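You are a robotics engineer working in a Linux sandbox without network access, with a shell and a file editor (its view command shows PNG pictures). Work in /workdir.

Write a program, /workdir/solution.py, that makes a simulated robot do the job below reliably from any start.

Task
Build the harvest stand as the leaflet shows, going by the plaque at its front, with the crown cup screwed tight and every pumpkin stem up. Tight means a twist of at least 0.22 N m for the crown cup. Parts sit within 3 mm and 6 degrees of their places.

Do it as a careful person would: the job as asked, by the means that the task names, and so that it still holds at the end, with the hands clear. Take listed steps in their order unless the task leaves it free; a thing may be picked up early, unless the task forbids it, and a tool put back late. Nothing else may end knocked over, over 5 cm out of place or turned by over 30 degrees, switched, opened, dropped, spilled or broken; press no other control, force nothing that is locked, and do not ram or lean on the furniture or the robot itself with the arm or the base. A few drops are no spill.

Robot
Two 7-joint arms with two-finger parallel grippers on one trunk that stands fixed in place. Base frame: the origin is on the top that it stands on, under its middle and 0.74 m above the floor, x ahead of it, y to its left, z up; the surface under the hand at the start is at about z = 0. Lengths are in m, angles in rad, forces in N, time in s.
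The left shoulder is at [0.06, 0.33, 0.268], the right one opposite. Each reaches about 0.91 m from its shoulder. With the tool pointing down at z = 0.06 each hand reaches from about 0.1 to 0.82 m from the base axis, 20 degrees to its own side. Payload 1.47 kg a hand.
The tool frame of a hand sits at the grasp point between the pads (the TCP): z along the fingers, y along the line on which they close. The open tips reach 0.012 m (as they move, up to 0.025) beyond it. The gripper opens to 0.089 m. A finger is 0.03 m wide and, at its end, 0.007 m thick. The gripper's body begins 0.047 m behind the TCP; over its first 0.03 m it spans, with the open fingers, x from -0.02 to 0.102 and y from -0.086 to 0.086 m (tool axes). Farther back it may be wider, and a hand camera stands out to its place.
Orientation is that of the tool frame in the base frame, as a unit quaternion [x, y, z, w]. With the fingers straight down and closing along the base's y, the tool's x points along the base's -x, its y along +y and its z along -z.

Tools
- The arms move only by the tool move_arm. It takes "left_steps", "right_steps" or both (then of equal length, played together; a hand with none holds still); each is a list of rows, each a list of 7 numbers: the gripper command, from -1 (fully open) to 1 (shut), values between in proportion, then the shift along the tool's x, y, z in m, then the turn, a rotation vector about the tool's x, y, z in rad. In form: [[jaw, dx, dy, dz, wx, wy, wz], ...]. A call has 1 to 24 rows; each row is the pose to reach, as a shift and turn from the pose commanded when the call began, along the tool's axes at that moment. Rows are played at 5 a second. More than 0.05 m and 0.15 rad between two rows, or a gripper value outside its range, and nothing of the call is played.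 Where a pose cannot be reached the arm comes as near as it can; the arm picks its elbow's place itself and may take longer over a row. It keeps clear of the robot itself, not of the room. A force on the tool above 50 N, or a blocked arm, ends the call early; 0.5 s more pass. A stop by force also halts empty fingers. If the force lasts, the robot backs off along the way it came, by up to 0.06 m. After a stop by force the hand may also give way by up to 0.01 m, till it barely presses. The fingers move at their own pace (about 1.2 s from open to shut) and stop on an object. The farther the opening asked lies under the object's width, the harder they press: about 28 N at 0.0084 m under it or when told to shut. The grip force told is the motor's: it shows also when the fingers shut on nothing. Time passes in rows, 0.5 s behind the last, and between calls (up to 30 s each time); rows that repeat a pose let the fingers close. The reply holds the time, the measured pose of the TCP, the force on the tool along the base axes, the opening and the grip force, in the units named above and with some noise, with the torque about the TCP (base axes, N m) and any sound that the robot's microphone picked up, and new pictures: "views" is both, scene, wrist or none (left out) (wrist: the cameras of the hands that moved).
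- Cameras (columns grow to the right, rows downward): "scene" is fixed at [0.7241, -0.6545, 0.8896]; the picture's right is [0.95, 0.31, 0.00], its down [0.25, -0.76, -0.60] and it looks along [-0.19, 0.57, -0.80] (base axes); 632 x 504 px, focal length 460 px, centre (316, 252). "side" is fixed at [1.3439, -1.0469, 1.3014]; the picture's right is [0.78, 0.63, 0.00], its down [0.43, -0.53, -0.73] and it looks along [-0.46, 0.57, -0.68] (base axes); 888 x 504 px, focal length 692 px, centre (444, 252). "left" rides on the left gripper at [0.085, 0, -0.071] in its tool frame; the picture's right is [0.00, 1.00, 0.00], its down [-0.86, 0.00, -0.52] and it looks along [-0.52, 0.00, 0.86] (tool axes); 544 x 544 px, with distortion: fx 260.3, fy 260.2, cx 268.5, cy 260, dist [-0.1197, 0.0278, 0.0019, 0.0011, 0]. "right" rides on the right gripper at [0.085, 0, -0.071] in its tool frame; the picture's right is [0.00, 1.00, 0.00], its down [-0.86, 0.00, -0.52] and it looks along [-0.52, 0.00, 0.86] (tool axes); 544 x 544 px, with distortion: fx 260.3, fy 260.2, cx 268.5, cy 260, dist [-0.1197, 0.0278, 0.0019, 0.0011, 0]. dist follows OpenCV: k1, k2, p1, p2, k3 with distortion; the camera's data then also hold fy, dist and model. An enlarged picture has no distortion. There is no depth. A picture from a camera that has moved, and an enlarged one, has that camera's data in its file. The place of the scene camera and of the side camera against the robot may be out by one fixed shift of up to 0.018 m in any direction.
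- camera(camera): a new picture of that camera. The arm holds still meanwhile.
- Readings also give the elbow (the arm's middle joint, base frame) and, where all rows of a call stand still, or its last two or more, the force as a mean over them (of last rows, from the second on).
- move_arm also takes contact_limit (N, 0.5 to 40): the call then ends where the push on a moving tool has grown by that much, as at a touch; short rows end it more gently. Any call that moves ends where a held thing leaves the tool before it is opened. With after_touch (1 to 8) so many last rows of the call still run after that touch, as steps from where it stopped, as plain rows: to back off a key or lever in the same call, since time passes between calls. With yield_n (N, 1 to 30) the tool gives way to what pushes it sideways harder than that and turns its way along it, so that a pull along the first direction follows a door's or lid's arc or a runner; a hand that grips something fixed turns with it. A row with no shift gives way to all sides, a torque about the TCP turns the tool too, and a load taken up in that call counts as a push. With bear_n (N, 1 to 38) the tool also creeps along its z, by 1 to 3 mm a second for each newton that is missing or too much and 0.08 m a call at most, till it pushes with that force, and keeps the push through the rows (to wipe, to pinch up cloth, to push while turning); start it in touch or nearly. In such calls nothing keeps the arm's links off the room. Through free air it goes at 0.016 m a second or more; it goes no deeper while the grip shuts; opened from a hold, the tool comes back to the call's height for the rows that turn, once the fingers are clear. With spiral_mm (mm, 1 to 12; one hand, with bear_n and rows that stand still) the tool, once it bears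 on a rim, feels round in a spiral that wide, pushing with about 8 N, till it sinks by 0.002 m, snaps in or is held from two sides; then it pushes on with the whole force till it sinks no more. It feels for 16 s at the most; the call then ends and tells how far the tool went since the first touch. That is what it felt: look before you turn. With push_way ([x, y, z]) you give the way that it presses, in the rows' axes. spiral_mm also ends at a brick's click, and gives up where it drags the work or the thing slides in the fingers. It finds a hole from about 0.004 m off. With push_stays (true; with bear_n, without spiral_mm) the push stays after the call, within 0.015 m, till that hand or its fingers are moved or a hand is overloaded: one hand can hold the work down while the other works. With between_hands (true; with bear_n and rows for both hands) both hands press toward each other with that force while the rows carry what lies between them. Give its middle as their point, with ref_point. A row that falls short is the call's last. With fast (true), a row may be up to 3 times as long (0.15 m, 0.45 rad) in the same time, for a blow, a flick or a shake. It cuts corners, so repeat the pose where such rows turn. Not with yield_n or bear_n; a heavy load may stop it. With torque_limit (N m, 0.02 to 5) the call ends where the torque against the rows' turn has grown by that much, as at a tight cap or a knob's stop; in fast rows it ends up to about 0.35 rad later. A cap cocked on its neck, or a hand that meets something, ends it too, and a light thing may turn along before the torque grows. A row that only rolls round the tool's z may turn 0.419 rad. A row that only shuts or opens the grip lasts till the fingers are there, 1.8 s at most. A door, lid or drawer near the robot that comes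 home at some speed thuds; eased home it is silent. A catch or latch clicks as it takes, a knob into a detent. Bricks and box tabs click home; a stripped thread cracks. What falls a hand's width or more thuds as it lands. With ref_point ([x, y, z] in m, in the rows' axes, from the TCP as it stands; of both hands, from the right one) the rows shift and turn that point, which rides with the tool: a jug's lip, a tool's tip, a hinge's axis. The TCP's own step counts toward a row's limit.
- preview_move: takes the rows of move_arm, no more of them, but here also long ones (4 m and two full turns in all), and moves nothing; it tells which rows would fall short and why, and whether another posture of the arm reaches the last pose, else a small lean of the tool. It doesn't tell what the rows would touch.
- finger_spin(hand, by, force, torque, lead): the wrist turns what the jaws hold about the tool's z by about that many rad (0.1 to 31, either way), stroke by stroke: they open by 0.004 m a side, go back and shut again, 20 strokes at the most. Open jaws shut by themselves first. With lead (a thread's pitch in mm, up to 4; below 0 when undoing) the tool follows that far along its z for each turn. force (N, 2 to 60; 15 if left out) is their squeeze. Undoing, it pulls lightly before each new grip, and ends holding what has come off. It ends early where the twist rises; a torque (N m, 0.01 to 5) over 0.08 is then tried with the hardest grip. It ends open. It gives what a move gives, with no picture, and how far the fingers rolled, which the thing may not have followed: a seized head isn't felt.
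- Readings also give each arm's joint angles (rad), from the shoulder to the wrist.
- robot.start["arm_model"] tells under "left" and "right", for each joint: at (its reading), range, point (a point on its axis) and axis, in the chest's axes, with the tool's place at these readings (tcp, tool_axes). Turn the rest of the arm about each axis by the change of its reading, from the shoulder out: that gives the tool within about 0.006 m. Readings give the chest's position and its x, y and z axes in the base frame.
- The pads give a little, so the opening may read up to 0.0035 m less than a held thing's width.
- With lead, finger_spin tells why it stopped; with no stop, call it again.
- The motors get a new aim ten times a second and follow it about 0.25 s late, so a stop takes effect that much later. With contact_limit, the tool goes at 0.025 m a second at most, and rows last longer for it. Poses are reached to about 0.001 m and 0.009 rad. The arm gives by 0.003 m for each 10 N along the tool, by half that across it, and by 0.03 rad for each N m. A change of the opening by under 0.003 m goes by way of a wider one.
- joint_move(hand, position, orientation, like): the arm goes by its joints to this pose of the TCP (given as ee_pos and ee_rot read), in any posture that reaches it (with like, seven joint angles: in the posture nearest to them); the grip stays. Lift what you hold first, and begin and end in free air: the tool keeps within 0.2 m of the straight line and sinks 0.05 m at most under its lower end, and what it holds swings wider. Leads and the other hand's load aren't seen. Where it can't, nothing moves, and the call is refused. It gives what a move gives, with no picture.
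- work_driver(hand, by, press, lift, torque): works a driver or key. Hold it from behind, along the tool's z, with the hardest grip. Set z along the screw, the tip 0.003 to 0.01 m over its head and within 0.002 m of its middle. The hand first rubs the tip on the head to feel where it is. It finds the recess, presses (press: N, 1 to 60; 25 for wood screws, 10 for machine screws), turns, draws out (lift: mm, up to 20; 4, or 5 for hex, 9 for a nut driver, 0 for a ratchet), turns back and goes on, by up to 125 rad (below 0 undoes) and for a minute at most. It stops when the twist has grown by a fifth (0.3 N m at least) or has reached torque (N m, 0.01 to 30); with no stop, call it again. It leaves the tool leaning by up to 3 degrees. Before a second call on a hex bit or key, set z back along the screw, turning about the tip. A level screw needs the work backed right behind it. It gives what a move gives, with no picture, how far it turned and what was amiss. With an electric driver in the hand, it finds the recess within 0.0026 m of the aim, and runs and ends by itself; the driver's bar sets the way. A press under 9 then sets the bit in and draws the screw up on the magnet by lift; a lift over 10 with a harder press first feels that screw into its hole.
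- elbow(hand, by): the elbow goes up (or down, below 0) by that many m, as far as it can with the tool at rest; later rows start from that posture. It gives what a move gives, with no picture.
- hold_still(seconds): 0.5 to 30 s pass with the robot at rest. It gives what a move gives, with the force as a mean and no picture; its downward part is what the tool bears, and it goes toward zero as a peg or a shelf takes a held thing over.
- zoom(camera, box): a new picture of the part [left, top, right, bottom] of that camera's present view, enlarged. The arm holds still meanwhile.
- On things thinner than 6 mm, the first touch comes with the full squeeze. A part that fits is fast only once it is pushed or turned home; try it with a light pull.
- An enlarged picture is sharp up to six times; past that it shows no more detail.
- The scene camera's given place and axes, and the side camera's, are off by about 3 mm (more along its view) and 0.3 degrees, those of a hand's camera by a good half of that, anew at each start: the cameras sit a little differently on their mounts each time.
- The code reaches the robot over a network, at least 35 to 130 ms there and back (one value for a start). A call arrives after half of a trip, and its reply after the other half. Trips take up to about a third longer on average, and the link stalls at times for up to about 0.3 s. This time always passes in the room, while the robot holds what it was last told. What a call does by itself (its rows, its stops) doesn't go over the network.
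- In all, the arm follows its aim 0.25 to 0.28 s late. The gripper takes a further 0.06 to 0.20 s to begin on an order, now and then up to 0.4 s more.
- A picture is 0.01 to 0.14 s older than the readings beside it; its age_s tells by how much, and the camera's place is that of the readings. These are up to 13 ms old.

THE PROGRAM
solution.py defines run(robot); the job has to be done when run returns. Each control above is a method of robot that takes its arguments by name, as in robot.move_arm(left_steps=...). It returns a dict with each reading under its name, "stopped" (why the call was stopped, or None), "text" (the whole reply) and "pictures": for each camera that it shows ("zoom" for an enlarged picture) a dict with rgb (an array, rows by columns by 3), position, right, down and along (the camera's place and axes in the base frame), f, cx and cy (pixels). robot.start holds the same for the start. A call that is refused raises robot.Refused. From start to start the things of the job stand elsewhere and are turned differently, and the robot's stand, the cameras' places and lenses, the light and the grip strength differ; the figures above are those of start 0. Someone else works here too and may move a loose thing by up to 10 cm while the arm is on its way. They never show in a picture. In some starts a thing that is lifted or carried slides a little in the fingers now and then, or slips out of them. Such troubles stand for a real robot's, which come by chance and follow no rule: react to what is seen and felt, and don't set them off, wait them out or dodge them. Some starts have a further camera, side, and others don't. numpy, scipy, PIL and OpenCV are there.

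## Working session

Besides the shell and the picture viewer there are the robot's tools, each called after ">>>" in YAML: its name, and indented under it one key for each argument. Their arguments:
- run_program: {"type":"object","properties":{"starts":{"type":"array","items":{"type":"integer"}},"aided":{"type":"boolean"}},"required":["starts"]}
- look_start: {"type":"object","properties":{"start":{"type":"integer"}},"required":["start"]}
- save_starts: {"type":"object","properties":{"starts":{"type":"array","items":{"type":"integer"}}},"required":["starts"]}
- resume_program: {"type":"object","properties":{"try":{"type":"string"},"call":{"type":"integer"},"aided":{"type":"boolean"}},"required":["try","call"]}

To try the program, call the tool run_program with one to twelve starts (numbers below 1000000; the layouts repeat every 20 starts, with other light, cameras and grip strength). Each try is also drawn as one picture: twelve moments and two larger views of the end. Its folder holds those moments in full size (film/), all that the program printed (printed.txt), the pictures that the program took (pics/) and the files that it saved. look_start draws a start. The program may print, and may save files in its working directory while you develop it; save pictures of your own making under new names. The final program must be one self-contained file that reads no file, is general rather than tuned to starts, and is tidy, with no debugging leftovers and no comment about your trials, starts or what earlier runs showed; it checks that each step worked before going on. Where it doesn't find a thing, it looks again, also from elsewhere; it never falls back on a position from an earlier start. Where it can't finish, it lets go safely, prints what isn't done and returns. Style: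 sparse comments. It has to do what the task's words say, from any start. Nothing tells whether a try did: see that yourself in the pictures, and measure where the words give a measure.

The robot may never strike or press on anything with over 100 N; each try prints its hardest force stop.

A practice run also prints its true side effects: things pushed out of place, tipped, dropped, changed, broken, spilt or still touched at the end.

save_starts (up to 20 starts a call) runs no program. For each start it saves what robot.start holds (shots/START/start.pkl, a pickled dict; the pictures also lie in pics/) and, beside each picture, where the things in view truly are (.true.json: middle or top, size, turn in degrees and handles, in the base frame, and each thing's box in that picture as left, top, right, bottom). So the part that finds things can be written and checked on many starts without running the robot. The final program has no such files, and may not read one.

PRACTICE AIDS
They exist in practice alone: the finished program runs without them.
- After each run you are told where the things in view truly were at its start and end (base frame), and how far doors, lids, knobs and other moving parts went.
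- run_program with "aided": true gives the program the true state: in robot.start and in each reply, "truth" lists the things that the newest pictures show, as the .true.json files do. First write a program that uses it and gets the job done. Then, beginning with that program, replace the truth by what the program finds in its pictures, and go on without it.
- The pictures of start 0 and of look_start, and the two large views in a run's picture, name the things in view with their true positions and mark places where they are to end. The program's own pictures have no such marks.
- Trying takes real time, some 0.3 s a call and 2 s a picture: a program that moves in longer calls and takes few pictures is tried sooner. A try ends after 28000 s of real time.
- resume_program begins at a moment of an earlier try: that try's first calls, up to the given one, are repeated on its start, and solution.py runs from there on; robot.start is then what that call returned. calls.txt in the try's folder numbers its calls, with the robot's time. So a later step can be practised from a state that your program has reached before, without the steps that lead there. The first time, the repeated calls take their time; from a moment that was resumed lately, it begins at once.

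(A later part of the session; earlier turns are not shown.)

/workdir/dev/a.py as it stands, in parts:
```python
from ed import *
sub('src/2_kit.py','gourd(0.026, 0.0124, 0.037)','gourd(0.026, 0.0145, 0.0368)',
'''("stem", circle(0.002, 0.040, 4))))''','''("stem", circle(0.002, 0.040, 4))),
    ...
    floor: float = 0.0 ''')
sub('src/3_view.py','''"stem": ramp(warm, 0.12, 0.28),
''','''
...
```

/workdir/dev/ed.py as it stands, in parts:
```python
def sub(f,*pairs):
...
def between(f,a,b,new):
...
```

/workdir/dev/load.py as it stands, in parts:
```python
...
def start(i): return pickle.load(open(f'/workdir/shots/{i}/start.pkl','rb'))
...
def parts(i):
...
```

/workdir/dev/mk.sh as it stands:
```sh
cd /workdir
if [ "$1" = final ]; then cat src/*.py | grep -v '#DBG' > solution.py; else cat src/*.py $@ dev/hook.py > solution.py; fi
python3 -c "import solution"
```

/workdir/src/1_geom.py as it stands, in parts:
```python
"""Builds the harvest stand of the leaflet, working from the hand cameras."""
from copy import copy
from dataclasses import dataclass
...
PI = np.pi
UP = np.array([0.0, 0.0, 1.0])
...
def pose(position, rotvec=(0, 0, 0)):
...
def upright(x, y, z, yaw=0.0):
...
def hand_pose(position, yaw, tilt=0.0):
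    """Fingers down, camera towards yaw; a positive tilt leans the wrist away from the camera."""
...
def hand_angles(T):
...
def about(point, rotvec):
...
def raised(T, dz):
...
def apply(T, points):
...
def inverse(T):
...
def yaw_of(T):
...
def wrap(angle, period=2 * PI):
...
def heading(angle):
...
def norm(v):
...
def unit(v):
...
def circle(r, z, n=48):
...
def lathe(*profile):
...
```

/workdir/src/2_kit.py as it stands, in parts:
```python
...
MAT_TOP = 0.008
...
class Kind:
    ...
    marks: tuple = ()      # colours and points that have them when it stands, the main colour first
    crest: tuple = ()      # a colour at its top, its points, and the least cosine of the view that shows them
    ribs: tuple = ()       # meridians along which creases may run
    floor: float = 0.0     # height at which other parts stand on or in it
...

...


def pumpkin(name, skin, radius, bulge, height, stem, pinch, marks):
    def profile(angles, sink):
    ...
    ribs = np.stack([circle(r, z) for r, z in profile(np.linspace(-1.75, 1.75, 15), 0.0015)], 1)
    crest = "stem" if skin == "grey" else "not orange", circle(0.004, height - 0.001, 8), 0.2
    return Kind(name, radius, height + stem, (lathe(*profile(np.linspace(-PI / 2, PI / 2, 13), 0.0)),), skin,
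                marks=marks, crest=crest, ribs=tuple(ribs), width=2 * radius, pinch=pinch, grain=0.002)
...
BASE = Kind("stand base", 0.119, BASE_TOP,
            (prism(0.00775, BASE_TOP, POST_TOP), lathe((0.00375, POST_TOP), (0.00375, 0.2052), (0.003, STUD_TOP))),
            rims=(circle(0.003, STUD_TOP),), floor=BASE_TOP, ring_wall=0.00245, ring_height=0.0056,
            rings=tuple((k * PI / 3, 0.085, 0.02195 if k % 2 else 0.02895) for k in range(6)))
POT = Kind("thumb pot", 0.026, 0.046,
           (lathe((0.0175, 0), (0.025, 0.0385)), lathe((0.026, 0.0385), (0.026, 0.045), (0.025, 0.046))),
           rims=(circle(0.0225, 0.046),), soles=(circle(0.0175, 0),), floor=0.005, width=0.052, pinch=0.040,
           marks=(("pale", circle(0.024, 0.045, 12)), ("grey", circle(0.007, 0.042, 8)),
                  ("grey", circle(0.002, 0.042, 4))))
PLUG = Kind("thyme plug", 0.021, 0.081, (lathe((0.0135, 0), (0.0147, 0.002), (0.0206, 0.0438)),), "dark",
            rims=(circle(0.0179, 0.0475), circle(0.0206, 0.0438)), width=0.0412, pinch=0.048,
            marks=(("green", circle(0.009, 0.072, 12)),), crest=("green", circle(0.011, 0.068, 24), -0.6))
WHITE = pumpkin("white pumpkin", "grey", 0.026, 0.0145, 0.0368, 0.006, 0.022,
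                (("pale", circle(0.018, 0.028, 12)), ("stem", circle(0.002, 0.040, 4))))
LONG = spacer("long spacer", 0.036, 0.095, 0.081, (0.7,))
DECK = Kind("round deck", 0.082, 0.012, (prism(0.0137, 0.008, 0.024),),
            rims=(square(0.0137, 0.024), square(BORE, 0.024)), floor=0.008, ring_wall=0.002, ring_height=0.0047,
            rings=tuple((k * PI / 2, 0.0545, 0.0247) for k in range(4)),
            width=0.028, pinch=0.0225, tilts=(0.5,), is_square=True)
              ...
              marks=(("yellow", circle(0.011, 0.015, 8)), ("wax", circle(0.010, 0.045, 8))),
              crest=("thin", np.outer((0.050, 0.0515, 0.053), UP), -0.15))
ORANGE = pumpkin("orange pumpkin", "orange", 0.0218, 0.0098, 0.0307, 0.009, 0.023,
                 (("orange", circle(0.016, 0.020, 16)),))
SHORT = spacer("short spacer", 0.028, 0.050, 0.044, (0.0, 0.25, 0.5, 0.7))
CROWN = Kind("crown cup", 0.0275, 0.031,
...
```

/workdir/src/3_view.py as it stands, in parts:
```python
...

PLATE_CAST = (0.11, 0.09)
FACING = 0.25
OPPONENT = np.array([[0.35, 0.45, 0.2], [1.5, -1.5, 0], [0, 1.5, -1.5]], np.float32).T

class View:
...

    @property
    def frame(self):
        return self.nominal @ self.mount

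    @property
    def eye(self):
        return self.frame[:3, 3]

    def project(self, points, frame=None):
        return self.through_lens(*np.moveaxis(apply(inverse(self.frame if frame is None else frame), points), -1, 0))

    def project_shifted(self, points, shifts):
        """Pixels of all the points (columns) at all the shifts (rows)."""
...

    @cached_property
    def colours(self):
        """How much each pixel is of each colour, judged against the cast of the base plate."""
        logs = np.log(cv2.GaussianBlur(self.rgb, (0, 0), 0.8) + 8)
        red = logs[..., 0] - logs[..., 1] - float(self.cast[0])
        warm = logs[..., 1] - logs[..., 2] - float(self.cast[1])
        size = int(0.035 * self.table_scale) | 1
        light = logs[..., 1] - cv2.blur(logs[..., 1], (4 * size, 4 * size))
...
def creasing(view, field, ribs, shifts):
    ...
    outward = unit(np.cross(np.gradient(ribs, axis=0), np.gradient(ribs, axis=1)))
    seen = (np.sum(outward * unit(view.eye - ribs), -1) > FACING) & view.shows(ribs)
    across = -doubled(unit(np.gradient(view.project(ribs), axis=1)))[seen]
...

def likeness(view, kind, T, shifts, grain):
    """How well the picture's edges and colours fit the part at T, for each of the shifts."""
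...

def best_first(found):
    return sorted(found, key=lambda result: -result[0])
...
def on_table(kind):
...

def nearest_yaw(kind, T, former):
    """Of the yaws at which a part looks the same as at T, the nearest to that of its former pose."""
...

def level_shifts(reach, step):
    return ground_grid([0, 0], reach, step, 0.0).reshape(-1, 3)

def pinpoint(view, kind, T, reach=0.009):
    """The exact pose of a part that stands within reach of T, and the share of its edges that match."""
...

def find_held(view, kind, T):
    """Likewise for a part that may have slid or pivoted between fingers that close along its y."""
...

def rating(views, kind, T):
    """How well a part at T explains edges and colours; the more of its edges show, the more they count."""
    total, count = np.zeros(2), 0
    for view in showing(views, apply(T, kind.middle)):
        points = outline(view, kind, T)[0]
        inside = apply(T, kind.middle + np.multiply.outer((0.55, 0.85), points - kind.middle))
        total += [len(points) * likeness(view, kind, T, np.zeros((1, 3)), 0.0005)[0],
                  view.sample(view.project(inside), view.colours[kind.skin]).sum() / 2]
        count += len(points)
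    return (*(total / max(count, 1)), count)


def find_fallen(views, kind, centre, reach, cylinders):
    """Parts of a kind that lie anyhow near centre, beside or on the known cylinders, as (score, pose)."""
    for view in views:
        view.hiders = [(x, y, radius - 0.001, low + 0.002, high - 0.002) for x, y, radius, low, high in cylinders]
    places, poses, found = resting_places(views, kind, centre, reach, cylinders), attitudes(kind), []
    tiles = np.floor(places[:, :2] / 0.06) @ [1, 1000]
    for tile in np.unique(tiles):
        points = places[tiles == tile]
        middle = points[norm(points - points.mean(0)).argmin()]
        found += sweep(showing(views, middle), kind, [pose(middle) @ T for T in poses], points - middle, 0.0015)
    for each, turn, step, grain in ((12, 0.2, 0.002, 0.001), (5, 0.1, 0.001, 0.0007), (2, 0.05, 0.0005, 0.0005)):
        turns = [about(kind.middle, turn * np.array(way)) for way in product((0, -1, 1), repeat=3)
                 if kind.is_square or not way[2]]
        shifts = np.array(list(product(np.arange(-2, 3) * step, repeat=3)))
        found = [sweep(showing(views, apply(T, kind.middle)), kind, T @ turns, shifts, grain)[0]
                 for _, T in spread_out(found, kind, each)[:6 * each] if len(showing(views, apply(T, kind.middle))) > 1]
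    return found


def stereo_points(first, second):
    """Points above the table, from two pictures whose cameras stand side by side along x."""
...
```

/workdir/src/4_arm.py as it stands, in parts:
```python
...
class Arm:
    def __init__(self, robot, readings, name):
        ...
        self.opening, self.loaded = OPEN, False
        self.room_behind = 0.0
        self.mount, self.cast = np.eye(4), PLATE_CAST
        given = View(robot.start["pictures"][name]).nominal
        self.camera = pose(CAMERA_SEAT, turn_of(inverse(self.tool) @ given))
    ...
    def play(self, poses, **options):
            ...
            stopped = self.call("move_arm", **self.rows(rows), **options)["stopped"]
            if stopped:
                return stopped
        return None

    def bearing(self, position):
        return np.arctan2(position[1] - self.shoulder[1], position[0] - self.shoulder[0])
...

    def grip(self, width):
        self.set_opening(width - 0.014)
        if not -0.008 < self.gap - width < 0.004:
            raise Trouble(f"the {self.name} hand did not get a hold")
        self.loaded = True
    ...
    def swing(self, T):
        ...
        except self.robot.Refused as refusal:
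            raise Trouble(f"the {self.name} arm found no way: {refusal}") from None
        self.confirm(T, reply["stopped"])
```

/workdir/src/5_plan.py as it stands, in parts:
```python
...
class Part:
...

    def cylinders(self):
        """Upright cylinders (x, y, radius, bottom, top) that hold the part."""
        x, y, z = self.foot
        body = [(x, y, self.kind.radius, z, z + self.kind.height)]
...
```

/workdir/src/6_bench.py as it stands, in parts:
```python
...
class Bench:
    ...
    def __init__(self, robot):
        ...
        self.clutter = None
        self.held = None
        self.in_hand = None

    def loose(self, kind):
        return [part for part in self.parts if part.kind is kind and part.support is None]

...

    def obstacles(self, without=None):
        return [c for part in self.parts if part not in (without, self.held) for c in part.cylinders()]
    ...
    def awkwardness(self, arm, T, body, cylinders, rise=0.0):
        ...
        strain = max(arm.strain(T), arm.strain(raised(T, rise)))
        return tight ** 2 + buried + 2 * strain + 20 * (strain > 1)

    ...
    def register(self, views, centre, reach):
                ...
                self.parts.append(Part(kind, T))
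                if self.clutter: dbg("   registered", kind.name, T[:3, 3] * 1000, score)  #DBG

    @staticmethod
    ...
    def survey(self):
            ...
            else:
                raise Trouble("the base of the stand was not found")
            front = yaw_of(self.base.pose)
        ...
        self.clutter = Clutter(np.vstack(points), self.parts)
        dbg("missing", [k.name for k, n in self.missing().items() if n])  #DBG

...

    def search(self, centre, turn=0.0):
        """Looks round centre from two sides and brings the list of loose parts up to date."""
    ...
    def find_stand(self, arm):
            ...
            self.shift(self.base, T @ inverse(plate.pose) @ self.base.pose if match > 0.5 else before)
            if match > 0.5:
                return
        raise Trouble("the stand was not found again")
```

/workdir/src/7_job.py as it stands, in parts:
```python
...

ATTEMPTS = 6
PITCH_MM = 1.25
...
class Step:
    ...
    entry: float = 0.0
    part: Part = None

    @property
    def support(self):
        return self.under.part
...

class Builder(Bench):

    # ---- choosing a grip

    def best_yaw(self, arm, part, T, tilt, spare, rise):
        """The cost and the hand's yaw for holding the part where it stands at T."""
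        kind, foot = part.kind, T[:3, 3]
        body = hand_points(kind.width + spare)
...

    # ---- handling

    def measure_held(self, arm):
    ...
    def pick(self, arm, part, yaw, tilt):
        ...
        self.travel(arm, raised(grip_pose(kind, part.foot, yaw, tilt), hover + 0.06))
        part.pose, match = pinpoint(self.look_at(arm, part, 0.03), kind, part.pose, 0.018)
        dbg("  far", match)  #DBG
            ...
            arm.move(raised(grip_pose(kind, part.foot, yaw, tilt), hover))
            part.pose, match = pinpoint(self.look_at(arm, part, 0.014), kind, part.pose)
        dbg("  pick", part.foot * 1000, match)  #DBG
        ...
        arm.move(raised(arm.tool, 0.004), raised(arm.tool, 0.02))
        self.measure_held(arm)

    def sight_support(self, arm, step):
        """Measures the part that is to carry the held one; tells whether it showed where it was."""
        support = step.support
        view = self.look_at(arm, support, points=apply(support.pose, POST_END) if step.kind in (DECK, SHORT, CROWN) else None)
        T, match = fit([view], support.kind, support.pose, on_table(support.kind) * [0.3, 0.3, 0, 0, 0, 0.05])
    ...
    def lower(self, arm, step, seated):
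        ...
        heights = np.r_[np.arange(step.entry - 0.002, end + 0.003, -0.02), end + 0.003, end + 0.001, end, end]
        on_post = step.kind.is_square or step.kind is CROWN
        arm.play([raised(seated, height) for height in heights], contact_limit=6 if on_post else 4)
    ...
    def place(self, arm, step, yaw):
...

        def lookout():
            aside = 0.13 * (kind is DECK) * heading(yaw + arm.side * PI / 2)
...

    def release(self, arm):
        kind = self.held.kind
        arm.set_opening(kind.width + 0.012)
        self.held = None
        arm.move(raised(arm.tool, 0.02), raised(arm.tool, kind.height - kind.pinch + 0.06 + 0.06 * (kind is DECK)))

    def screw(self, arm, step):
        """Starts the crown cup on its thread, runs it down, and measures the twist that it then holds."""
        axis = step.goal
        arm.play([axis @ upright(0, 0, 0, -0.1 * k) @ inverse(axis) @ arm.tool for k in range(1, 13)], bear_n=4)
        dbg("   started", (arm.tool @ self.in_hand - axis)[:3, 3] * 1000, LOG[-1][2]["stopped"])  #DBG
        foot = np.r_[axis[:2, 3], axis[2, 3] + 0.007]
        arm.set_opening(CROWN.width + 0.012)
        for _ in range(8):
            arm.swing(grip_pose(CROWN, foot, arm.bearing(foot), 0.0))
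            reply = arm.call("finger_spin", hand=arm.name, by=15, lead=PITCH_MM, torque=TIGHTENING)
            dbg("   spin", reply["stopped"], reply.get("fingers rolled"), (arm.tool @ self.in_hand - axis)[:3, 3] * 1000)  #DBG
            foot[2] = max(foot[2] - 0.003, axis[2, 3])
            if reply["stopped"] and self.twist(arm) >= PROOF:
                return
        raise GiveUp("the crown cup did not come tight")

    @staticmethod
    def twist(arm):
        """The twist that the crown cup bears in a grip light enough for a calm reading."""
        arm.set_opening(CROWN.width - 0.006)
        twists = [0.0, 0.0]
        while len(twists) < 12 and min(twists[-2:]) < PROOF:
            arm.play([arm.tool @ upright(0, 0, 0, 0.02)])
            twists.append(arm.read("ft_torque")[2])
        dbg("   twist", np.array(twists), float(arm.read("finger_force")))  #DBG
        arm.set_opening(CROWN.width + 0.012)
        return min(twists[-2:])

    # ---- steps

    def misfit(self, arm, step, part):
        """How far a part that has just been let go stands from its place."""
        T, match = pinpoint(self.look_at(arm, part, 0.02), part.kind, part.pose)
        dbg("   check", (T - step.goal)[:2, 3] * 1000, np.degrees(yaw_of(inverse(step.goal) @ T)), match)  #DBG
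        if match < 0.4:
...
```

```bash
cd /workdir; cp -r src dev/src_v1; cd dev; cat > e.py <<'E'
from ed import *
sub('src/2_kit.py',
'''    crest: tuple = ()      # a colour at its top, its points, and the least cosine of the view that shows them
''','''    crest: tuple = ()      # such marks that tell its top from its bottom
    crest_from: float = 0.2  # least cosine between its axis and a view that shows the crest
''',
'''    crest = "stem" if skin == "grey" else "not orange", circle(0.004, height - 0.001, 8), 0.2
''','''    crest = ((stem_colour, circle(0.004, height - 0.001, 8)), (skin, circle(0.013, height - 0.001, 12)))
''','def pumpkin(name, skin, radius','def pumpkin(name, skin, stem_colour, radius','"white pumpkin", "grey",','"white pumpkin", "grey", "stem",',
'"orange pumpkin", "orange",','"orange pumpkin", "orange", "not orange",',
'''marks=(("green", circle(0.009, 0.072, 12)),), crest=("green", circle(0.011, 0.068, 24), -0.6))''',
'''marks=(("green", circle(0.009, 0.072, 12)),), crest=(("green", circle(0.011, 0.068, 24)),), crest_from=-0.6)''',
'''crest=("thin", np.outer((0.050, 0.0515, 0.053), UP), -0.15))''','''crest=(("thin", np.outer((0.050, 0.0515, 0.053), UP)),), crest_from=-0.15)''',
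'''    @property
    def middle(self):
        return np.vstack(self.solids)[:, 2].max() / 2 * UP''','''    @cached_property
    def hull(self):
        return np.vstack([*self.solids, circle(self.radius, 0)] if self.rings else self.solids)

    @cached_property
    def middle(self):
        return self.hull[:, 2].max() / 2 * UP''')
sub('src/3_view.py','\nFACING = 0.25','','> FACING)','> 0.4)')
between('src/3_view.py','def likeness(','def best_first','''def cresting(view, kind, T, shifts):
    """How clearly the stem, wick or leaves show on top of a part at T, for each of the shifts."""
    crest = [(colour, apply(T, points)) for colour, points in kind.crest]
    if any(unit(view.eye - points[0]) @ T[:3, 2] < kind.crest_from or view.shows(points).mean() < 0.7
           for _, points in crest):
        return np.full(len(shifts), UNSEEN)
    score = np.ones(len(shifts))
    for colour, points in crest:
        score *= view.sample(view.project_shifted(points, shifts), view.colours[colour]).mean(1)
    return score


def likeness(view, kind, T, shifts, grain):
    """How well the picture fits the part at T, for each of the shifts; the more of its edges show, the better."""
    spacing = max(0.002, 2.5 * grain)
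    points, normals, _ = outline(view, kind, T, spacing)
    if len(points) < 10:
        return np.zeros(len(shifts))
    field = view.edge_field(max(round(2 * grain * view.scale(T[:3, 3])) / 2, 1.0), kind in (POT, WHITE))
    edges = view.sample(view.project_shifted(apply(T, points), shifts), field)
    usual = (2 * PI * kind.radius + kind.height) * (1 + 0.3 * len(kind.rims)) / spacing
    score = edges.reshape(len(shifts), -1) @ doubled(normals).ravel() / np.sqrt(len(points) * usual)
    if kind.ribs:
        score *= creasing(view, field, apply(T, kind.ribs), shifts)
    return score * (0.4 + 0.6 * cresting(view, kind, T, shifts))


''')
sub('src/3_view.py','PLATE_CAST = (0.11, 0.09)','PLATE_CAST = (0.11, 0.09)\nUNSEEN = 0.45\nIN_PLACE = np.zeros((1, 3))')
between('src/3_view.py','def nearest_yaw','def level_shifts','')
between('src/3_view.py','def pinpoint','def find_held','''def cube_shifts(n, step):
    return np.array(list(product(np.arange(-n, n + 1) * step, repeat=3)))


def pinpoint(views, kind, T, reach=0.009):
    """The exact pose of a part within reach of T, and the share of its edges that match, if its top is up."""
    if kind.rings:
        return fit(views, kind, T, on_table(kind), np.geomspace(reach / 3, 0.001, 5))
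    _, T = sweep(views, kind, [T], level_shifts(reach, 0.0006))[0]
    T, match = fit(views, kind, T, on_table(kind), (kind.grain,) * 3)
    return T, match * (np.mean([cresting(view, kind, T, IN_PLACE) for view in views]) > 0.9 * UNSEEN)


''')
between('src/3_view.py','def rating(','def stereo_points','''def rating(views, kind, T):
    """How well a part at T explains the edges of the pictures and the colour within them."""
    scores = []
    for view in showing(views, apply(T, kind.middle)):
        points = np.vstack([outline(view, kind, T)[0], kind.middle])
        inside = apply(T, kind.middle + np.multiply.outer((0.55, 0.85), points - kind.middle))
        skin = view.sample(view.project(inside), view.colours[kind.skin]).mean()
        scores.append(likeness(view, kind, T, IN_PLACE, 0.0005)[0] * ramp(skin, 0.2, 0.8))
    return float(np.sum(scores) / max(len(scores), 2.3))


def find_fallen(views, kind, places):
    """Parts of a kind that lie in any way with their middles near the places, as (score, pose), the best first."""
    def seeing(T):
        return showing(views, apply(T, kind.middle)) or views

    poses, found = attitudes(kind), []
    tiles = np.floor((places - places.min(0, initial=1))[:, :2] / 0.06) @ [1, 1000]
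    for tile in np.unique(tiles):
        points = places[tiles == tile]
        there = pose(points.mean(0)) @ poses
        found += sweep(seeing(there[0]), kind, there, points - points.mean(0), 0.0015)
    for each, turn, step, grain in ((12, 0.2, 0.002, 0.001), (5, 0.1, 0.001, 0.0007), (2, 0.05, 0.0005, 0.0005)):
        turns = [about(kind.middle, way) for way in cube_shifts(1, turn) if kind.is_square or not way[2]]
        found = [sweep(seeing(T), kind, T @ turns, cube_shifts(2, step), grain)[0]
                 for _, T in spread_out(found, kind, each)[:6 * each]]
    return spread_out([(rating(views, kind, T), T) for _, T in found], kind, 1)


''')
sub('src/4_arm.py','''        self.room_behind = 0.0
''','''        self.room_behind = 0.0
        self.mishaps = []
''','''        if stopped:
            raise Trouble(f"the {self.name} arm was stopped: {stopped}")
        if norm((self.tool - T)[:3, 3]) > 0.01:
            raise Trouble(f"the {self.name} arm fell short")
''','''        if norm((self.tool - T)[:3, 3]) > (0.003 if stopped else 0.01):
            raise self.mishap(T, f"was stopped: {stopped}" if stopped else "fell short")

    def mishap(self, T, what):
        """Notes a pose that is better avoided from now on."""
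        self.mishaps.append(T)
        return Trouble(f"the {self.name} hand {what}")
''','raise Trouble(f"the {self.name} hand did not get a hold")','raise self.mishap(self.tool, "did not get a hold")',
'raise Trouble(f"the {self.name} arm found no way: {refusal}") from None','raise self.mishap(T, f"found no way: {refusal}") from None',
'''    def grip(self, width):
        self.set_opening(width - 0.014)
        if not -0.008 < self.gap - width < 0.004:''','''    def grip(self, width, slack=0.0):
        self.set_opening(width - slack - 0.014)
        if not -0.008 - slack < self.gap - width < 0.004 + slack:''')
sub('src/5_plan.py','''    def cylinders(self):
        """Upright cylinders (x, y, radius, bottom, top) that hold the part."""
''','''    @property
    def fallen(self):
        return self.pose[2, 2] < np.cos(0.18)

    def cylinders(self):
        """Upright cylinders (x, y, radius, bottom, top) that hold the part."""
        if self.fallen:
            heights = apply(self.pose, self.kind.hull)[:, 2]
            spine = apply(self.pose, np.outer(np.linspace(0.014, self.kind.height - 0.014, 4), UP))
            return [(x, y, self.kind.radius, heights.min(), heights.max()) for x, y, _ in spine]
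''')
sub('src/6_bench.py','''        self.held = None
        self.in_hand = None
''','''        self.held = None
        self.in_hand = None
        self.spots = []
        self.leads = []
''','''        return tight ** 2 + buried + 2 * strain + 20 * (strain > 1)''','''        tried = sum(np.exp(-(norm((T - P)[:2, 3]) / 0.08) ** 2 - 5 * np.sum((T - P)[:3, :3] ** 2)) for P in arm.mishaps)
        return tight ** 2 + buried + 2 * strain + 20 * (strain > 1) + 2 * tried''',
'''    def obstacles(self''','''    def carries(self, part):
        return any(other.support is part for other in self.parts)

    def off_stand(self, point):
        return norm((point - self.base.foot)[:2]) - BASE.radius

    def obstacles(self''',
'''                if self.clutter: dbg("   registered", kind.name, T[:3, 3] * 1000, score)  #DBG
''','',
'''raise Trouble("the base of the stand was not found")''','''raise GiveUp("the base of the stand was not found")''',
'''        dbg("missing",''','''        self.spots = [part.foot for part in self.parts if part.kind not in (BASE, PLUG, LONG, SHORT)]
        self.set_leads(self.beside_base(1))
        dbg("missing",''')
between('src/6_bench.py','    def search(self',None,'''    # ---- looking again

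    def look_round(self, centre, reach):
        """Pictures of all within reach of centre, from three sides."""
        arm, views = self.nearer_arm(centre), []
        arm.opening = OPEN
        for yaw in arm.bearing(centre) + np.array([-1.8, 0.0, 1.8]):
            self.travel(arm, self.viewpoint(arm, centre, yaw, 0.39, 0.11))
            views.append(arm.look(centre + lathe((reach, -0.02), (reach, 0.02))))
        return views

    def find_stand(self, views):
        """Brings the pose of the stand up to date, going by all that shows of it."""
        stand = [part for part in self.parts if part is self.base or part.support]
        for reach, step, turn in ((0.12, 0.003, 0.07), (0.004, 0.0004, 0.005)):
            shifts = level_shifts(reach, step)
            turns = [about(self.base.foot, k * turn * UP) for k in range(-8, 9)]
            scores = np.zeros((len(turns), len(shifts)))
            for part, view in product(stand, views):
                self.hide_others(view, part)
                scores += [likeness(view, part.kind, R @ part.pose, shifts, step / 2) for R in turns]
            k, n = np.unravel_index(scores.argmax(), scores.shape)
            self.shift(self.base, pose(shifts[n]) @ turns[k] @ self.base.pose)
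            dbg("   stand", shifts[n] * 1000, np.degrees(yaw_of(turns[k])), scores.max() / len(stand) / 3)  #DBG

    def take_stock(self, views, centre, reach):
        """Measures the uncovered parts near centre anew, and forgets those that are gone."""
        for part in sorted(self.parts, key=lambda part: -part.foot[2]):
            if part is self.base or part.support and part.kind in ON_POST or self.carries(part):
                continue
            under_deck = self.off_stand(part.foot) < 0 and any(
                p.kind is DECK and p.support and p.foot[2] > part.foot[2] for p in self.parts)
            clear = [view for view in views if len(outline(self.hide_others(view, part), part.kind, part.pose)[0]) > 50]
            if under_deck or len(clear) < 2 or norm((part.foot - centre)[:2]) > reach:
                continue
            before = part.foot  #DBG
            part.pose, match = pinpoint(clear, part.kind, part.pose)
            dbg("   stock", part.kind.name, part.foot * 1000, (part.foot - before)[:2] * 1000, len(clear), float(match))  #DBG
            if match < 0.45:
                self.parts.remove(part)

    def hide_known(self, views):
        for view in views:
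            view.hiders = [(x, y, r - 0.001, low + 0.002, high - 0.002) for x, y, r, low, high in self.obstacles()]
        return views

    def glimpses(self, views, kind, centre, reach):
        """Poses at which the pictures may show a missing part."""
        for score, T in find_upright(self.hide_known(views), kind, centre, reach):
            if score > 0.5 and all(norm(T[:3, 3] - part.foot) > 0.025 for part in self.parts):
                yield T
        if not kind.rings:
            places = resting_places(views, kind, centre, reach, self.obstacles())
            for score, T in find_fallen(views, kind, places)[:3]:
                dbg("   glimpse", kind.name, apply(T, kind.middle) * 1000, score)  #DBG
                if score > 0.3:
                    yield T

    def examine(self, kind, T):
        """Takes a close look, and notes the part if it is there."""
        part, middle = Part(kind, T), apply(T, kind.middle)
        views = self.hide_known(self.look_round(middle, max(kind.radius, kind.height / 2) + 0.025))
        if kind.rings:
            part.pose, score = fit(views, kind, T, np.diag([0.01, 0.01, 0.01, 0.05, 0.05, 0.1]), NARROWING[:5])
        else:
            score, part.pose = find_fallen(views, kind, middle + cube_shifts(4, 0.003))[0]
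        dbg("   examined", kind.name, apply(part.pose, kind.middle) * 1000, np.degrees(np.arccos(min(part.pose[2, 2], 1))), score)  #DBG
        globals().get("NOTES", []).append((len(globals().get("LOG", [])) - 1, kind.name, T, self.obstacles(), part.pose, score))  #DBG
        if score < 0.45:
            return
        if kind.is_square and part.pose[2, 2] < 0:
            part.pose = part.pose @ about(kind.middle, [PI, 0, 0])
        if not part.fallen:
            level = upright(*apply(part.pose, kind.middle) - kind.middle, yaw_of(part.pose))
            part.pose = sweep(views, kind, [level], cube_shifts(4, 0.0007))[0][1]
        self.parts.append(part)

    def search(self, centre, reach=0.18):
        """Looks round centre and brings the list of parts up to date."""
        centre = np.r_[centre[:2], 0.04]
        views = self.look_round(centre, reach)
        if self.off_stand(centre) < 0:
            self.find_stand(views)
        self.take_stock(views, centre, reach - 0.03)
        for kind in KIT:
            for T in self.glimpses(views, kind, centre, reach) if self.missing()[kind] else ():
                self.examine(kind, T)
                if not self.missing()[kind]:
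                    break

    def set_leads(self, last_seen):
        """Lists places to search, all over the table and the nearest first."""
        places = apply(self.base.pose, list(product((-0.12, 0.1), np.linspace(-0.48, 0.48, 5), [0.0])))
        places = [p for p in places if norm((p - self.nearer_arm(p).shoulder)[:2]) < 0.85]
        self.leads = [last_seen, *sorted(places, key=lambda p: norm((p - last_seen)[:2])), self.base.foot]

    def find(self, kind):
        """The loose part of this kind that is nearest to the stand, once none of its kind is missing."""
        while self.missing()[kind]:
            if not self.leads:
                raise GiveUp(f"a {kind.name} is nowhere to be seen")
            self.search(self.leads.pop(0))
        return min(self.loose(kind), key=lambda part: self.off_stand(part.foot))


''')
sub('src/2_kit.py','KIT = {','ON_POST = (LONG, DECK, SHORT, CROWN)\nKIT = {')
sub('src/7_job.py','pinpoint(self.look_at(arm, part, 0.03), kind','pinpoint([self.look_at(arm, part, 0.03)], kind','pinpoint(self.look_at(arm, part, 0.014), kind','pinpoint([self.look_at(arm, part, 0.014)], kind',
'''    part: Part = None

''','''    part: Part = None
    tries: int = 0

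''','ATTEMPTS = 6','ATTEMPTS = 10\nRIGHTING_TILTS = np.linspace(-0.6, 1.1, 13)',
'if step.kind in (DECK, SHORT, CROWN) else None','if step.kind in ON_POST else None',
'on_post = step.kind.is_square or step.kind is CROWN','on_post = step.kind in ON_POST',
'''"""Measures the part that is to carry the held one; tells whether it showed where it was."""''','''"""Measures the part that is to carry the held one."""''',
'''        if match > 0.5:
            self.shift(support, T)
        return match > 0.5
''','''        if match < 0.5:
            raise Trouble(f"the {support.kind.name} is not where it was")
        self.shift(support, T)
''','''    # ---- handling
''','''    def plan_spot(self, arm, part, tilt):
        """The cost, a place where a part has stood and the hand's yaw for setting this one down there."""
        kind, cylinders = part.kind, self.obstacles(part)
        body = hand_points(kind.width + 0.02)
        cramped = [max(kind.radius + 0.02 - clearance(spot[None] - UP, cylinders), 0) / 0.005 for spot in self.spots]
        options = [(crowding ** 2 + self.awkwardness(arm, grip_pose(kind, spot, yaw, tilt), body, cylinders, 0.1), spot, yaw)
                   for crowding, spot in zip(cramped, self.spots) if crowding < min(cramped) + 2
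                   for yaw in np.arange(0, 2 * PI, PI / 9)]
        return min(options, key=lambda option: option[0])

    def plan_righting(self, part):
        """The arm, grip, width and final tilt that get a stray part into the clear, and as upright as can be."""
        kind, axis, hull = part.kind, part.pose[:3, 2], apply(part.pose, part.kind.hull)
        centre = apply(part.pose, min(kind.pinch, kind.middle[2] + 0.013) * UP)
        ground = self.obstacles(part) + [(0.0, 0.0, 2.0, 0.0, MAT_TOP)]
        side = min(part.pose[:3, :2].T, key=lambda v: abs(v[2])) if kind.is_square else np.cross(UP, axis)
        yaws = np.arctan2(side[1], side[0]) + np.arange(0, 2 * PI, PI / 2 if kind.is_square else PI / 12)
        options = []
        for arm in self.arms:
            end_costs = np.array([self.plan_spot(arm, part, tilt)[0] for tilt in RIGHTING_TILTS])
            for yaw, tilt in product(yaws, RIGHTING_TILTS):
                across = heading(yaw + PI / 2)
                width, skew = np.ptp(hull @ across), np.arcsin(min(abs(axis @ across), 1))
                middle = centre + ((hull @ across).min() + width / 2 - centre @ across) * across
                grip = hand_pose(middle, yaw, tilt) @ pose([0, 0, -PAD])
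                body = np.vstack([hand_points(width), hand_points(width + 0.014)])
                points = apply(grip, body)
                lift = max((ceiling(points, ground, 0.001) + 0.002 - points[:, 2]).max(), 0)
                lean = np.arctan2(axis @ heading(yaw), axis[2]) + tilt - RIGHTING_TILTS
                costs = np.minimum(end_costs, 30) + 14 * ramp(np.arccos(np.cos(lean) * np.cos(skew)), 0.1, PI) ** 0.5
                cost = (costs.min() + (lift / 0.007) ** 2 + 8 * np.sin(2 * skew) ** 2 + 99 * (width > OPEN - 0.012)
                        + self.awkwardness(arm, grip, body, [], 0.1) + 0.5 * abs(tilt))
                options.append((cost, arm, raised(grip, min(lift, 0.02)), width, RIGHTING_TILTS[costs.argmin()]))
        dbg("   righting cost", float(min(o[0] for o in options)))  #DBG
        return min(options, key=lambda option: option[0])[1:]

    # ---- handling
''')
between('src/7_job.py','        def lookout():','''        self.measure_held(arm)
        if kind.is_square''','''        aside = 0.13 * heading(yaw + arm.side * PI / 2) if kind is DECK else -0.045 * kind.is_square * heading(yaw)
        self.travel(arm, pose(aside) @ aim(step.entry + (0.07 if kind is CROWN else 0.05)))
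        self.sight_support(arm, step)
''')
between('src/7_job.py','    def release(','    def screw(','''    def release(self, arm):
        kind = self.held.kind
        arm.set_opening(max(kind.width + 0.012, arm.loaded * (arm.gap + 0.012)))
        self.held = None
        arm.move(raised(arm.tool, 0.02), raised(arm.tool, kind.height - kind.pinch + 0.06 + 0.06 * (kind is DECK)))

    def set_down(self, arm, tilt):
        """Sets the held part down in a free place, from where it has to be found anew."""
        part = self.held
        _, spot, yaw = self.plan_spot(arm, part, tilt)
        T = hand_pose([0, 0, 0], yaw, tilt)
        lowest = apply(T, np.vstack([apply(self.in_hand, part.kind.hull), hand_points(arm.gap)]))[:, 2].min()
        T = pose(spot - [*apply(T @ self.in_hand, part.kind.middle)[:2], lowest]) @ T
        self.travel(arm, raised(T, 0.03))
        arm.play([raised(T, height) for height in (0.01, 0.004, 0.0, -0.003, -0.003)], contact_limit=4)
        dbg("   set down", spot * 1000, np.degrees([yaw, tilt]), (arm.tool - T)[:3, 3] * 1000, arm.read("ft_force"))  #DBG
        part.pose = arm.tool @ self.in_hand
        self.release(arm)
        self.lose(part)
        self.examine(part.kind, part.pose)

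    def right(self, part):
        """Takes up a part that has fallen or is in the way, and stands it in a free place."""
        arm, grip, width, tilt = self.plan_righting(part)
        dbg("RIGHT", part.kind.name, arm.name, grip[:3, 3] * 1000, np.degrees(hand_angles(grip)), np.degrees(tilt), width * 1000)  #DBG
        self.busy = arm, part
        arm.opening = width + 0.014
        self.travel(arm, raised(grip, 0.07))
        arm.move(raised(grip, 0.06), *[raised(grip, 0.05)] * 3)
        arm.play([raised(grip, height) for height in (0.03, 0.01, 0.003, 0.0, 0.0)], contact_limit=4)
        dbg("   at", (arm.tool - grip)[:3, 3] * 1000, arm.read("ft_force"))  #DBG
        if arm.tool[2, 3] > grip[2, 3] + 0.012:
            raise arm.mishap(grip, "met something")
        arm.move(raised(arm.tool, 0.001))
        arm.grip(width, 0.005)
        dbg("   gap", arm.gap * 1000, arm.read("ft_force"))  #DBG
        self.held, self.in_hand = part, inverse(arm.tool) @ part.pose
        arm.move(raised(arm.tool, 0.03), contact_limit=12)
        self.set_down(arm, tilt)

''')
between('src/7_job.py','    def misfit(',None,'''    def is_done(self, step):
        return step.part in self.parts and step.part.support is not None

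    def check(self, step, within):
        """Leaves a part that stands too far from its place to be picked up again."""
        part = step.part
        dbg("   check", part.kind.name, (part.pose - step.goal)[:2, 3] * 1000, np.degrees(yaw_of(inverse(step.goal) @ part.pose)))  #DBG
        if step.kind not in (PLUG, *ON_POST) and not self.carries(part) and norm((part.pose - step.goal)[:2, 3]) > within:
            part.support = step.part = None

    def install(self, part, step):
        arm, tilt, pick_yaw, place_yaw = self.plan(part, step)
        dbg(step.kind.name, arm.name, "tilt", tilt, np.degrees(wrap(np.array([pick_yaw, place_yaw]))))  #DBG
        self.busy = arm, part
        self.pick(arm, part, pick_yaw, tilt)
        self.place(arm, step, place_yaw)
        T, match = pinpoint([self.look_at(arm, part, 0.02)], part.kind, part.pose)
        dbg("   placed", float(match))  #DBG
        if match > 0.4:
            part.pose = T
        elif step.kind not in ON_POST:
            raise Trouble(f"the {part.kind.name} does not stand in its place")
        step.part = part
        self.check(step, min(0.0015 + 0.0002 * step.tries, 0.0025))

    def lose(self, part):
        self.parts.remove(part)
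        self.set_leads(part.foot)

    def recover(self):
        """Rises clear after a trouble, frees the hand, and looks at how things stand."""
        arm, part = self.busy
        if self.held:
            part.pose = arm.tool @ self.in_hand
        near_stand = self.off_stand(part.foot) < 0.08
        arm.call("hold_still", seconds=1.0)
        if not arm.loaded:
            self.held = None
            arm.set_opening(max(arm.gap, part.kind.width + 0.012))
        arm.play([raised(arm.tool, np.clip(HIGH - arm.tool[2, 3], 0, 0.1))])
        if self.held:
            self.set_down(arm, hand_angles(arm.tool)[1])
        elif part in self.parts:
            self.lose(part)
        self.busy = None
        if near_stand:
            self.review()

    def review(self):
        """Looks the stand over."""
        self.search(self.base.foot, 0.18 if any(self.missing().values()) else 0.14)
        for step in filter(self.is_done, self.steps):
            self.check(step, 0.0027)

    def advance(self, step):
        """Does the next thing that a step needs."""
        part = self.find(step.kind)
        strays = [other for kind in KIT for other in self.loose(kind)
                  if other.fallen or other is not part and self.off_stand(other.foot) < 0 and not self.is_seated(other)]
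        if strays:
            self.right(max(strays, key=lambda stray: stray.foot[2]))
        elif step.support in self.parts:
            self.install(part, step)
        self.busy = None

    def is_seated(self, part):
        return any(step.kind is part.kind and step.support and norm(step.goal[:3, 3] - part.foot) < 0.012 for step in self.steps)

    def work_through(self, steps):
        """Does the steps in their order, until a look at the stand shows them all done."""
        while True:
            step = next((step for step in steps if not self.is_done(step)), steps[-1])
            step.tries += 1
            if step.tries > ATTEMPTS:
                raise GiveUp(f"the {step.kind.name} could not be set in its place")
            try:
                if self.busy:
                    self.recover()
                elif not self.is_done(step):
                    self.advance(step)
                else:
                    self.review()
                    if all(map(self.is_done, steps)):
                        return
            except Trouble as trouble:
                print(f"{trouble}; trying again")
                dbg("TROUBLE", str(trouble))  #DBG

    def build(self):
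        self.survey()
        self.confirm_plaque(self.arms[-1])
        self.steps[0].under.part = self.base
        self.work_through(self.steps[:[step.kind for step in self.steps].index(DECK)])
        self.work_through(self.steps)

    def let_go(self, arm):
        """Frees a hand, as gently as it can be done, and takes it away from the work."""
        if arm.loaded:
            with suppress(Trouble):
                self.set_down(arm, hand_angles(arm.tool)[1])
        with suppress(Trouble):
            if arm.loaded:
                arm.play([raised(arm.tool, -arm.tool[2, 3])], contact_limit=4)
                self.release(arm)
            self.held = None
            self.park(arm)


def run(robot):
    builder = Builder(robot)
    try:
        builder.build()
    except (GiveUp, Trouble, robot.Refused) as reason:
        undone = [step.kind.name for step in builder.steps if not builder.is_done(step)]
        print(f"Stopping, as {reason}. Not in place: {', '.join(undone) or 'nothing that was seen'}.")
    for arm in sorted(builder.arms, key=lambda arm: arm.tool[2, 3] - arm.loaded):
        builder.let_go(arm)
''')
sub('src/7_job.py','''class Builder(Bench):

''','''class Builder(Bench):
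    def __init__(self, robot):
        super().__init__(robot)
        self.steps = leaflet(Step(BASE))
        self.busy = None

''','ATTEMPTS = 10','ATTEMPTS = 14')
E
python3 e.py; cd ..; sh dev/mk.sh; cd dev; sed -i 's/(pinpoint if e\[.fn.\]==.pinpoint. else find_held)(v,K,P)/pinpoint([v],K,P) if e["fn"]=="pinpoint" else find_held(v,K,P)/' t.py; python3 t.py
```

```text
018_start7 158 thyme plug misfit 0.5 [4.72 0.04 0.  ] 0.6121780872344971
018_start7 180 thyme plug misfit 0.5 [2.9 0.8 0. ] 0.5839845538139343Traceback (most recent call last):
  File "/workdir/dev/t.py", line 14, in <module>
    if K.is_square:T0=upright(*foot,nearest_yaw(K,T0,e['T']))
                                    ^^^^^^^^^^^
NameError: name 'nearest_yaw' is not defined
```

```bash
cd /workdir/dev; sed -i 's/^from copy import copy/from contextlib import suppress\nfrom copy import copy/' ../src/1_geom.py; cat >> load.py <<'E'
def nearest_yaw(kind, T, former): return yaw_of(former) + wrap(yaw_of(T) - yaw_of(former), 2 * PI / 3 if kind is BASE else PI / 2)
E
python3 t.py
cat > job3.py <<'E'


NOTES=[]
_real=run
def run(robot):
    import pickle
    rng=np.random.default_rng(int(robot.start['pictures']['scene']['rgb'].sum())%10000)
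    swing,place,work,leads=Arm.swing,Builder.place,Builder.work_through,Bench.set_leads;st={'n':-1}
    def place2(s,arm,step,yaw):
        st['n']=rng.integers(0,2) if step.tries==1 and rng.random()<DROP.get(step.kind.name,0) else -1
        try:place(s,arm,step,yaw)
        finally:st['n']=-1
    def swing2(arm,T):
        if arm.loaded:
            st['n']-=1
            if st['n']==-1:
                way=between(arm.tool,T,8);n=rng.integers(0,4);rows=arm.rows(way)
                for r in list(rows.values())[0][n:]:r[0]=-1
                dbg('DROP',B.held.kind.name)
                arm.loaded=False;arm.call('move_arm',fast=True,**rows);arm.play([arm.tool]*2);arm.loaded=True
                arm.call('hold_still',seconds=.5)
        swing(arm,T)
    def work2(s,steps):
        while True:
            try:return work(s,[x for x in steps if x in s.steps])
            except GiveUp as e:
                dbg('GIVEUP',str(e));print('GIVEUP',e)
                for a in s.arms:s.let_go(a)
                s.busy=None
                x=next((x for x in s.steps if not s.is_done(x)),None)
                if x is None or x.kind in ON_POST:raise
                s.parts=[p for p in s.parts if not p.fallen]
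                for k,n in s.missing().items():KIT[k]-=n
                s.steps=[y for y in s.steps if y is not x and y.under is not x]
    def leads2(s,p):
        leads(s,p);s.leads=s.leads[:4]
    Arm.swing,Builder.place,Builder.work_through,Bench.set_leads=swing2,place2,work2,leads2
    import builtins
    globals()['print']=lambda *a,**k:builtins.print(*a,**k) if 'trying again' not in str(a[0]) else None
    try:_real(robot)
    finally:pickle.dump(NOTES,open('notes.pkl','wb'))
DROP={k.name:.3 for k in KIT};DROP['round deck']=.1
E
cd ..; sh dev/mk.sh dev/job3.py
```

```text
018_start7 158 thyme plug misfit 0.5 [4.72 0.04 0.  ] 0.6121780872344971
018_start7 180 thyme plug misfit 0.5 [2.9 0.8 0. ] 0.5839845538139343
019_start13 317 long spacer measure_held 0.5 [3.34 0.06 1.31] 0.9217042922973633
019_start13 323 long spacer measure_held 0.5 [3.94 0.24 0.42] 0.8904821276664734
019_start13 326 long spacer measure_held 0.5 [3.4  0.69 1.34] 0.8834133148193359
019_start14 166 thyme plug misfit 0.5 [2.77 1.73 0.  ] 0.6623954176902771
019_start14 338 round deck pick 0.5 [5.22 4.19 0.  ] 0.20329125225543976
019_start16 332 long spacer measure_held 0.5 [ 4.17  0.21 -0.47] 0.8839471936225891
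019_start16 346 round deck pick 0.5 [ 4.34 -5.    0.  ] 0.2541813850402832
019_start17 326 long spacer measure_held 0.5 [3.04 0.13 0.69] 0.9198759198188782
019_start17 334 long spacer measure_held 0.5 [ 4.3  -0.06  0.83] 0.9427404403686523
('candle', 'measure_held', 0.5) 18 [ 0.65  0.15 -0.2   0.95] [0.81 0.31 0.45 0.02] max [2.3  0.56 0.93] 0.9
('candle', 'misfit', 0.5) 6 [0.19 0.28 0.   0.94] [0.54 0.35 0.   0.02] max [1.03 0.57 0.  ] 0.91
('candle', 'pick', 0.5) 6 [0.75 0.18 0.   0.96] [0.62 0.15 0.   0.01] max [1.06 0.33 0.  ] 0.96
('candle cup', 'measure_held', 0.5) 36 [ 0.69  0.06 -0.23  0.92] [0.78 0.31 0.52 0.04] max [2.34 0.74 1.17] 0.74
('candle cup', 'misfit', 0.5) 12 [0.52 0.02 0.   0.86] [0.36 0.35 0.   0.03] max [0.93 0.6  0.  ] 0.82
('candle cup', 'pick', 0.5) 12 [0.61 0.18 0.   0.93] [0.41 0.35 0.   0.02] max [1.33 0.58 0.  ] 0.89
('long spacer', 'measure_held', 0.5) 18 [1.76 0.1  0.31 0.94] [1.33 0.35 0.72 0.04] max [4.3  0.69 1.34] 0.88
('long spacer', 'misfit', 0.5) 6 [-0.89  0.41  0.    1.  ] [1.21 0.18 0.   0.01] max [2.31 0.58 0.  ] 0.97
('long spacer', 'pick', 0.5) 6 [-0.87 -0.12  0.    0.98] [0.51 0.33 0.   0.02] max [1.11 0.67 0.  ] 0.96
('round deck', 'measure_held', 0.5) 18 [ 0.95 -0.06  0.21  0.91] [0.4  0.3  0.28 0.04] max [1.57 0.57 0.58] 0.85
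('round deck', 'misfit', 0.5) 6 [-0.42 -0.29  0.    0.96] [0.3  0.34 0.   0.01] max [0.93 0.68 0.  ] 0.95
('round deck', 'pick', 0.5) 6 [-0.08 -0.24  0.    0.94] [2.63 2.66 0.   0.34] max [5.22 5.   0.  ] 0.2
('short spacer', 'measure_held', 0.5) 12 [ 0.09  0.09 -0.85  0.99] [0.46 0.31 0.47 0.02] max [1.19 0.46 1.72] 0.94
('short spacer', 'misfit', 0.5) 4 [-0.   -0.75  0.    0.97] [0.26 0.19 0.   0.01] max [0.48 0.97 0.  ] 0.96
('short spacer', 'pick', 0.5) 4 [-0.02 -0.68  0.    1.  ] [0.18 0.44 0.   0.  ] max [0.27 1.47 0.  ] 1.0
('thumb pot', 'measure_held', 0.5) 106 [ 0.24 -0.17 -0.28  0.87] [0.82 0.4  0.73 0.07] max [2.61 0.94 2.74] 0.49
('thumb pot', 'misfit', 0.5) 35 [ 0.19 -0.23  0.    0.93] [0.41 0.37 0.   0.02] max [1.33 0.99 0.  ] 0.88
('thumb pot', 'pick', 0.5) 36 [ 0.43 -0.2   0.    0.97] [0.36 0.47 0.   0.02] max [1.08 0.86 0.  ] 0.89
('thyme plug', 'measure_held', 0.5) 99 [-0.64 -0.65 -0.03  0.76] [0.66 0.64 0.66 0.09] max [2.28 1.67 2.12] 0.57
('thyme plug', 'misfit', 0.5) 33 [-0.17 -0.65  0.    0.77] [1.35 0.84 0.   0.08] max [4.72 1.73 0.  ] 0.58
('thyme plug', 'pick', 0.5) 33 [-0.46 -0.57  0.    0.76] [0.44 0.55 0.   0.03] max [1.31 1.47 0.  ] 0.69
('white pumpkin', 'measure_held', 0.5) 109 [-0.01  0.11  0.03  0.79] [0.71 0.52 0.58 0.05] max [1.9  1.33 1.12] 0.64
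('white pumpkin', 'misfit', 0.5) 29 [0.01 0.02 0.   0.79] [0.48 0.49 0.   0.06] max [1.12 1.04 0.  ] 0.69
('white pumpkin', 'pick', 0.5) 37 [0.09 0.   0.   0.8 ] [0.47 0.55 0.   0.04] max [1.23 1.39 0.  ] 0.68
```

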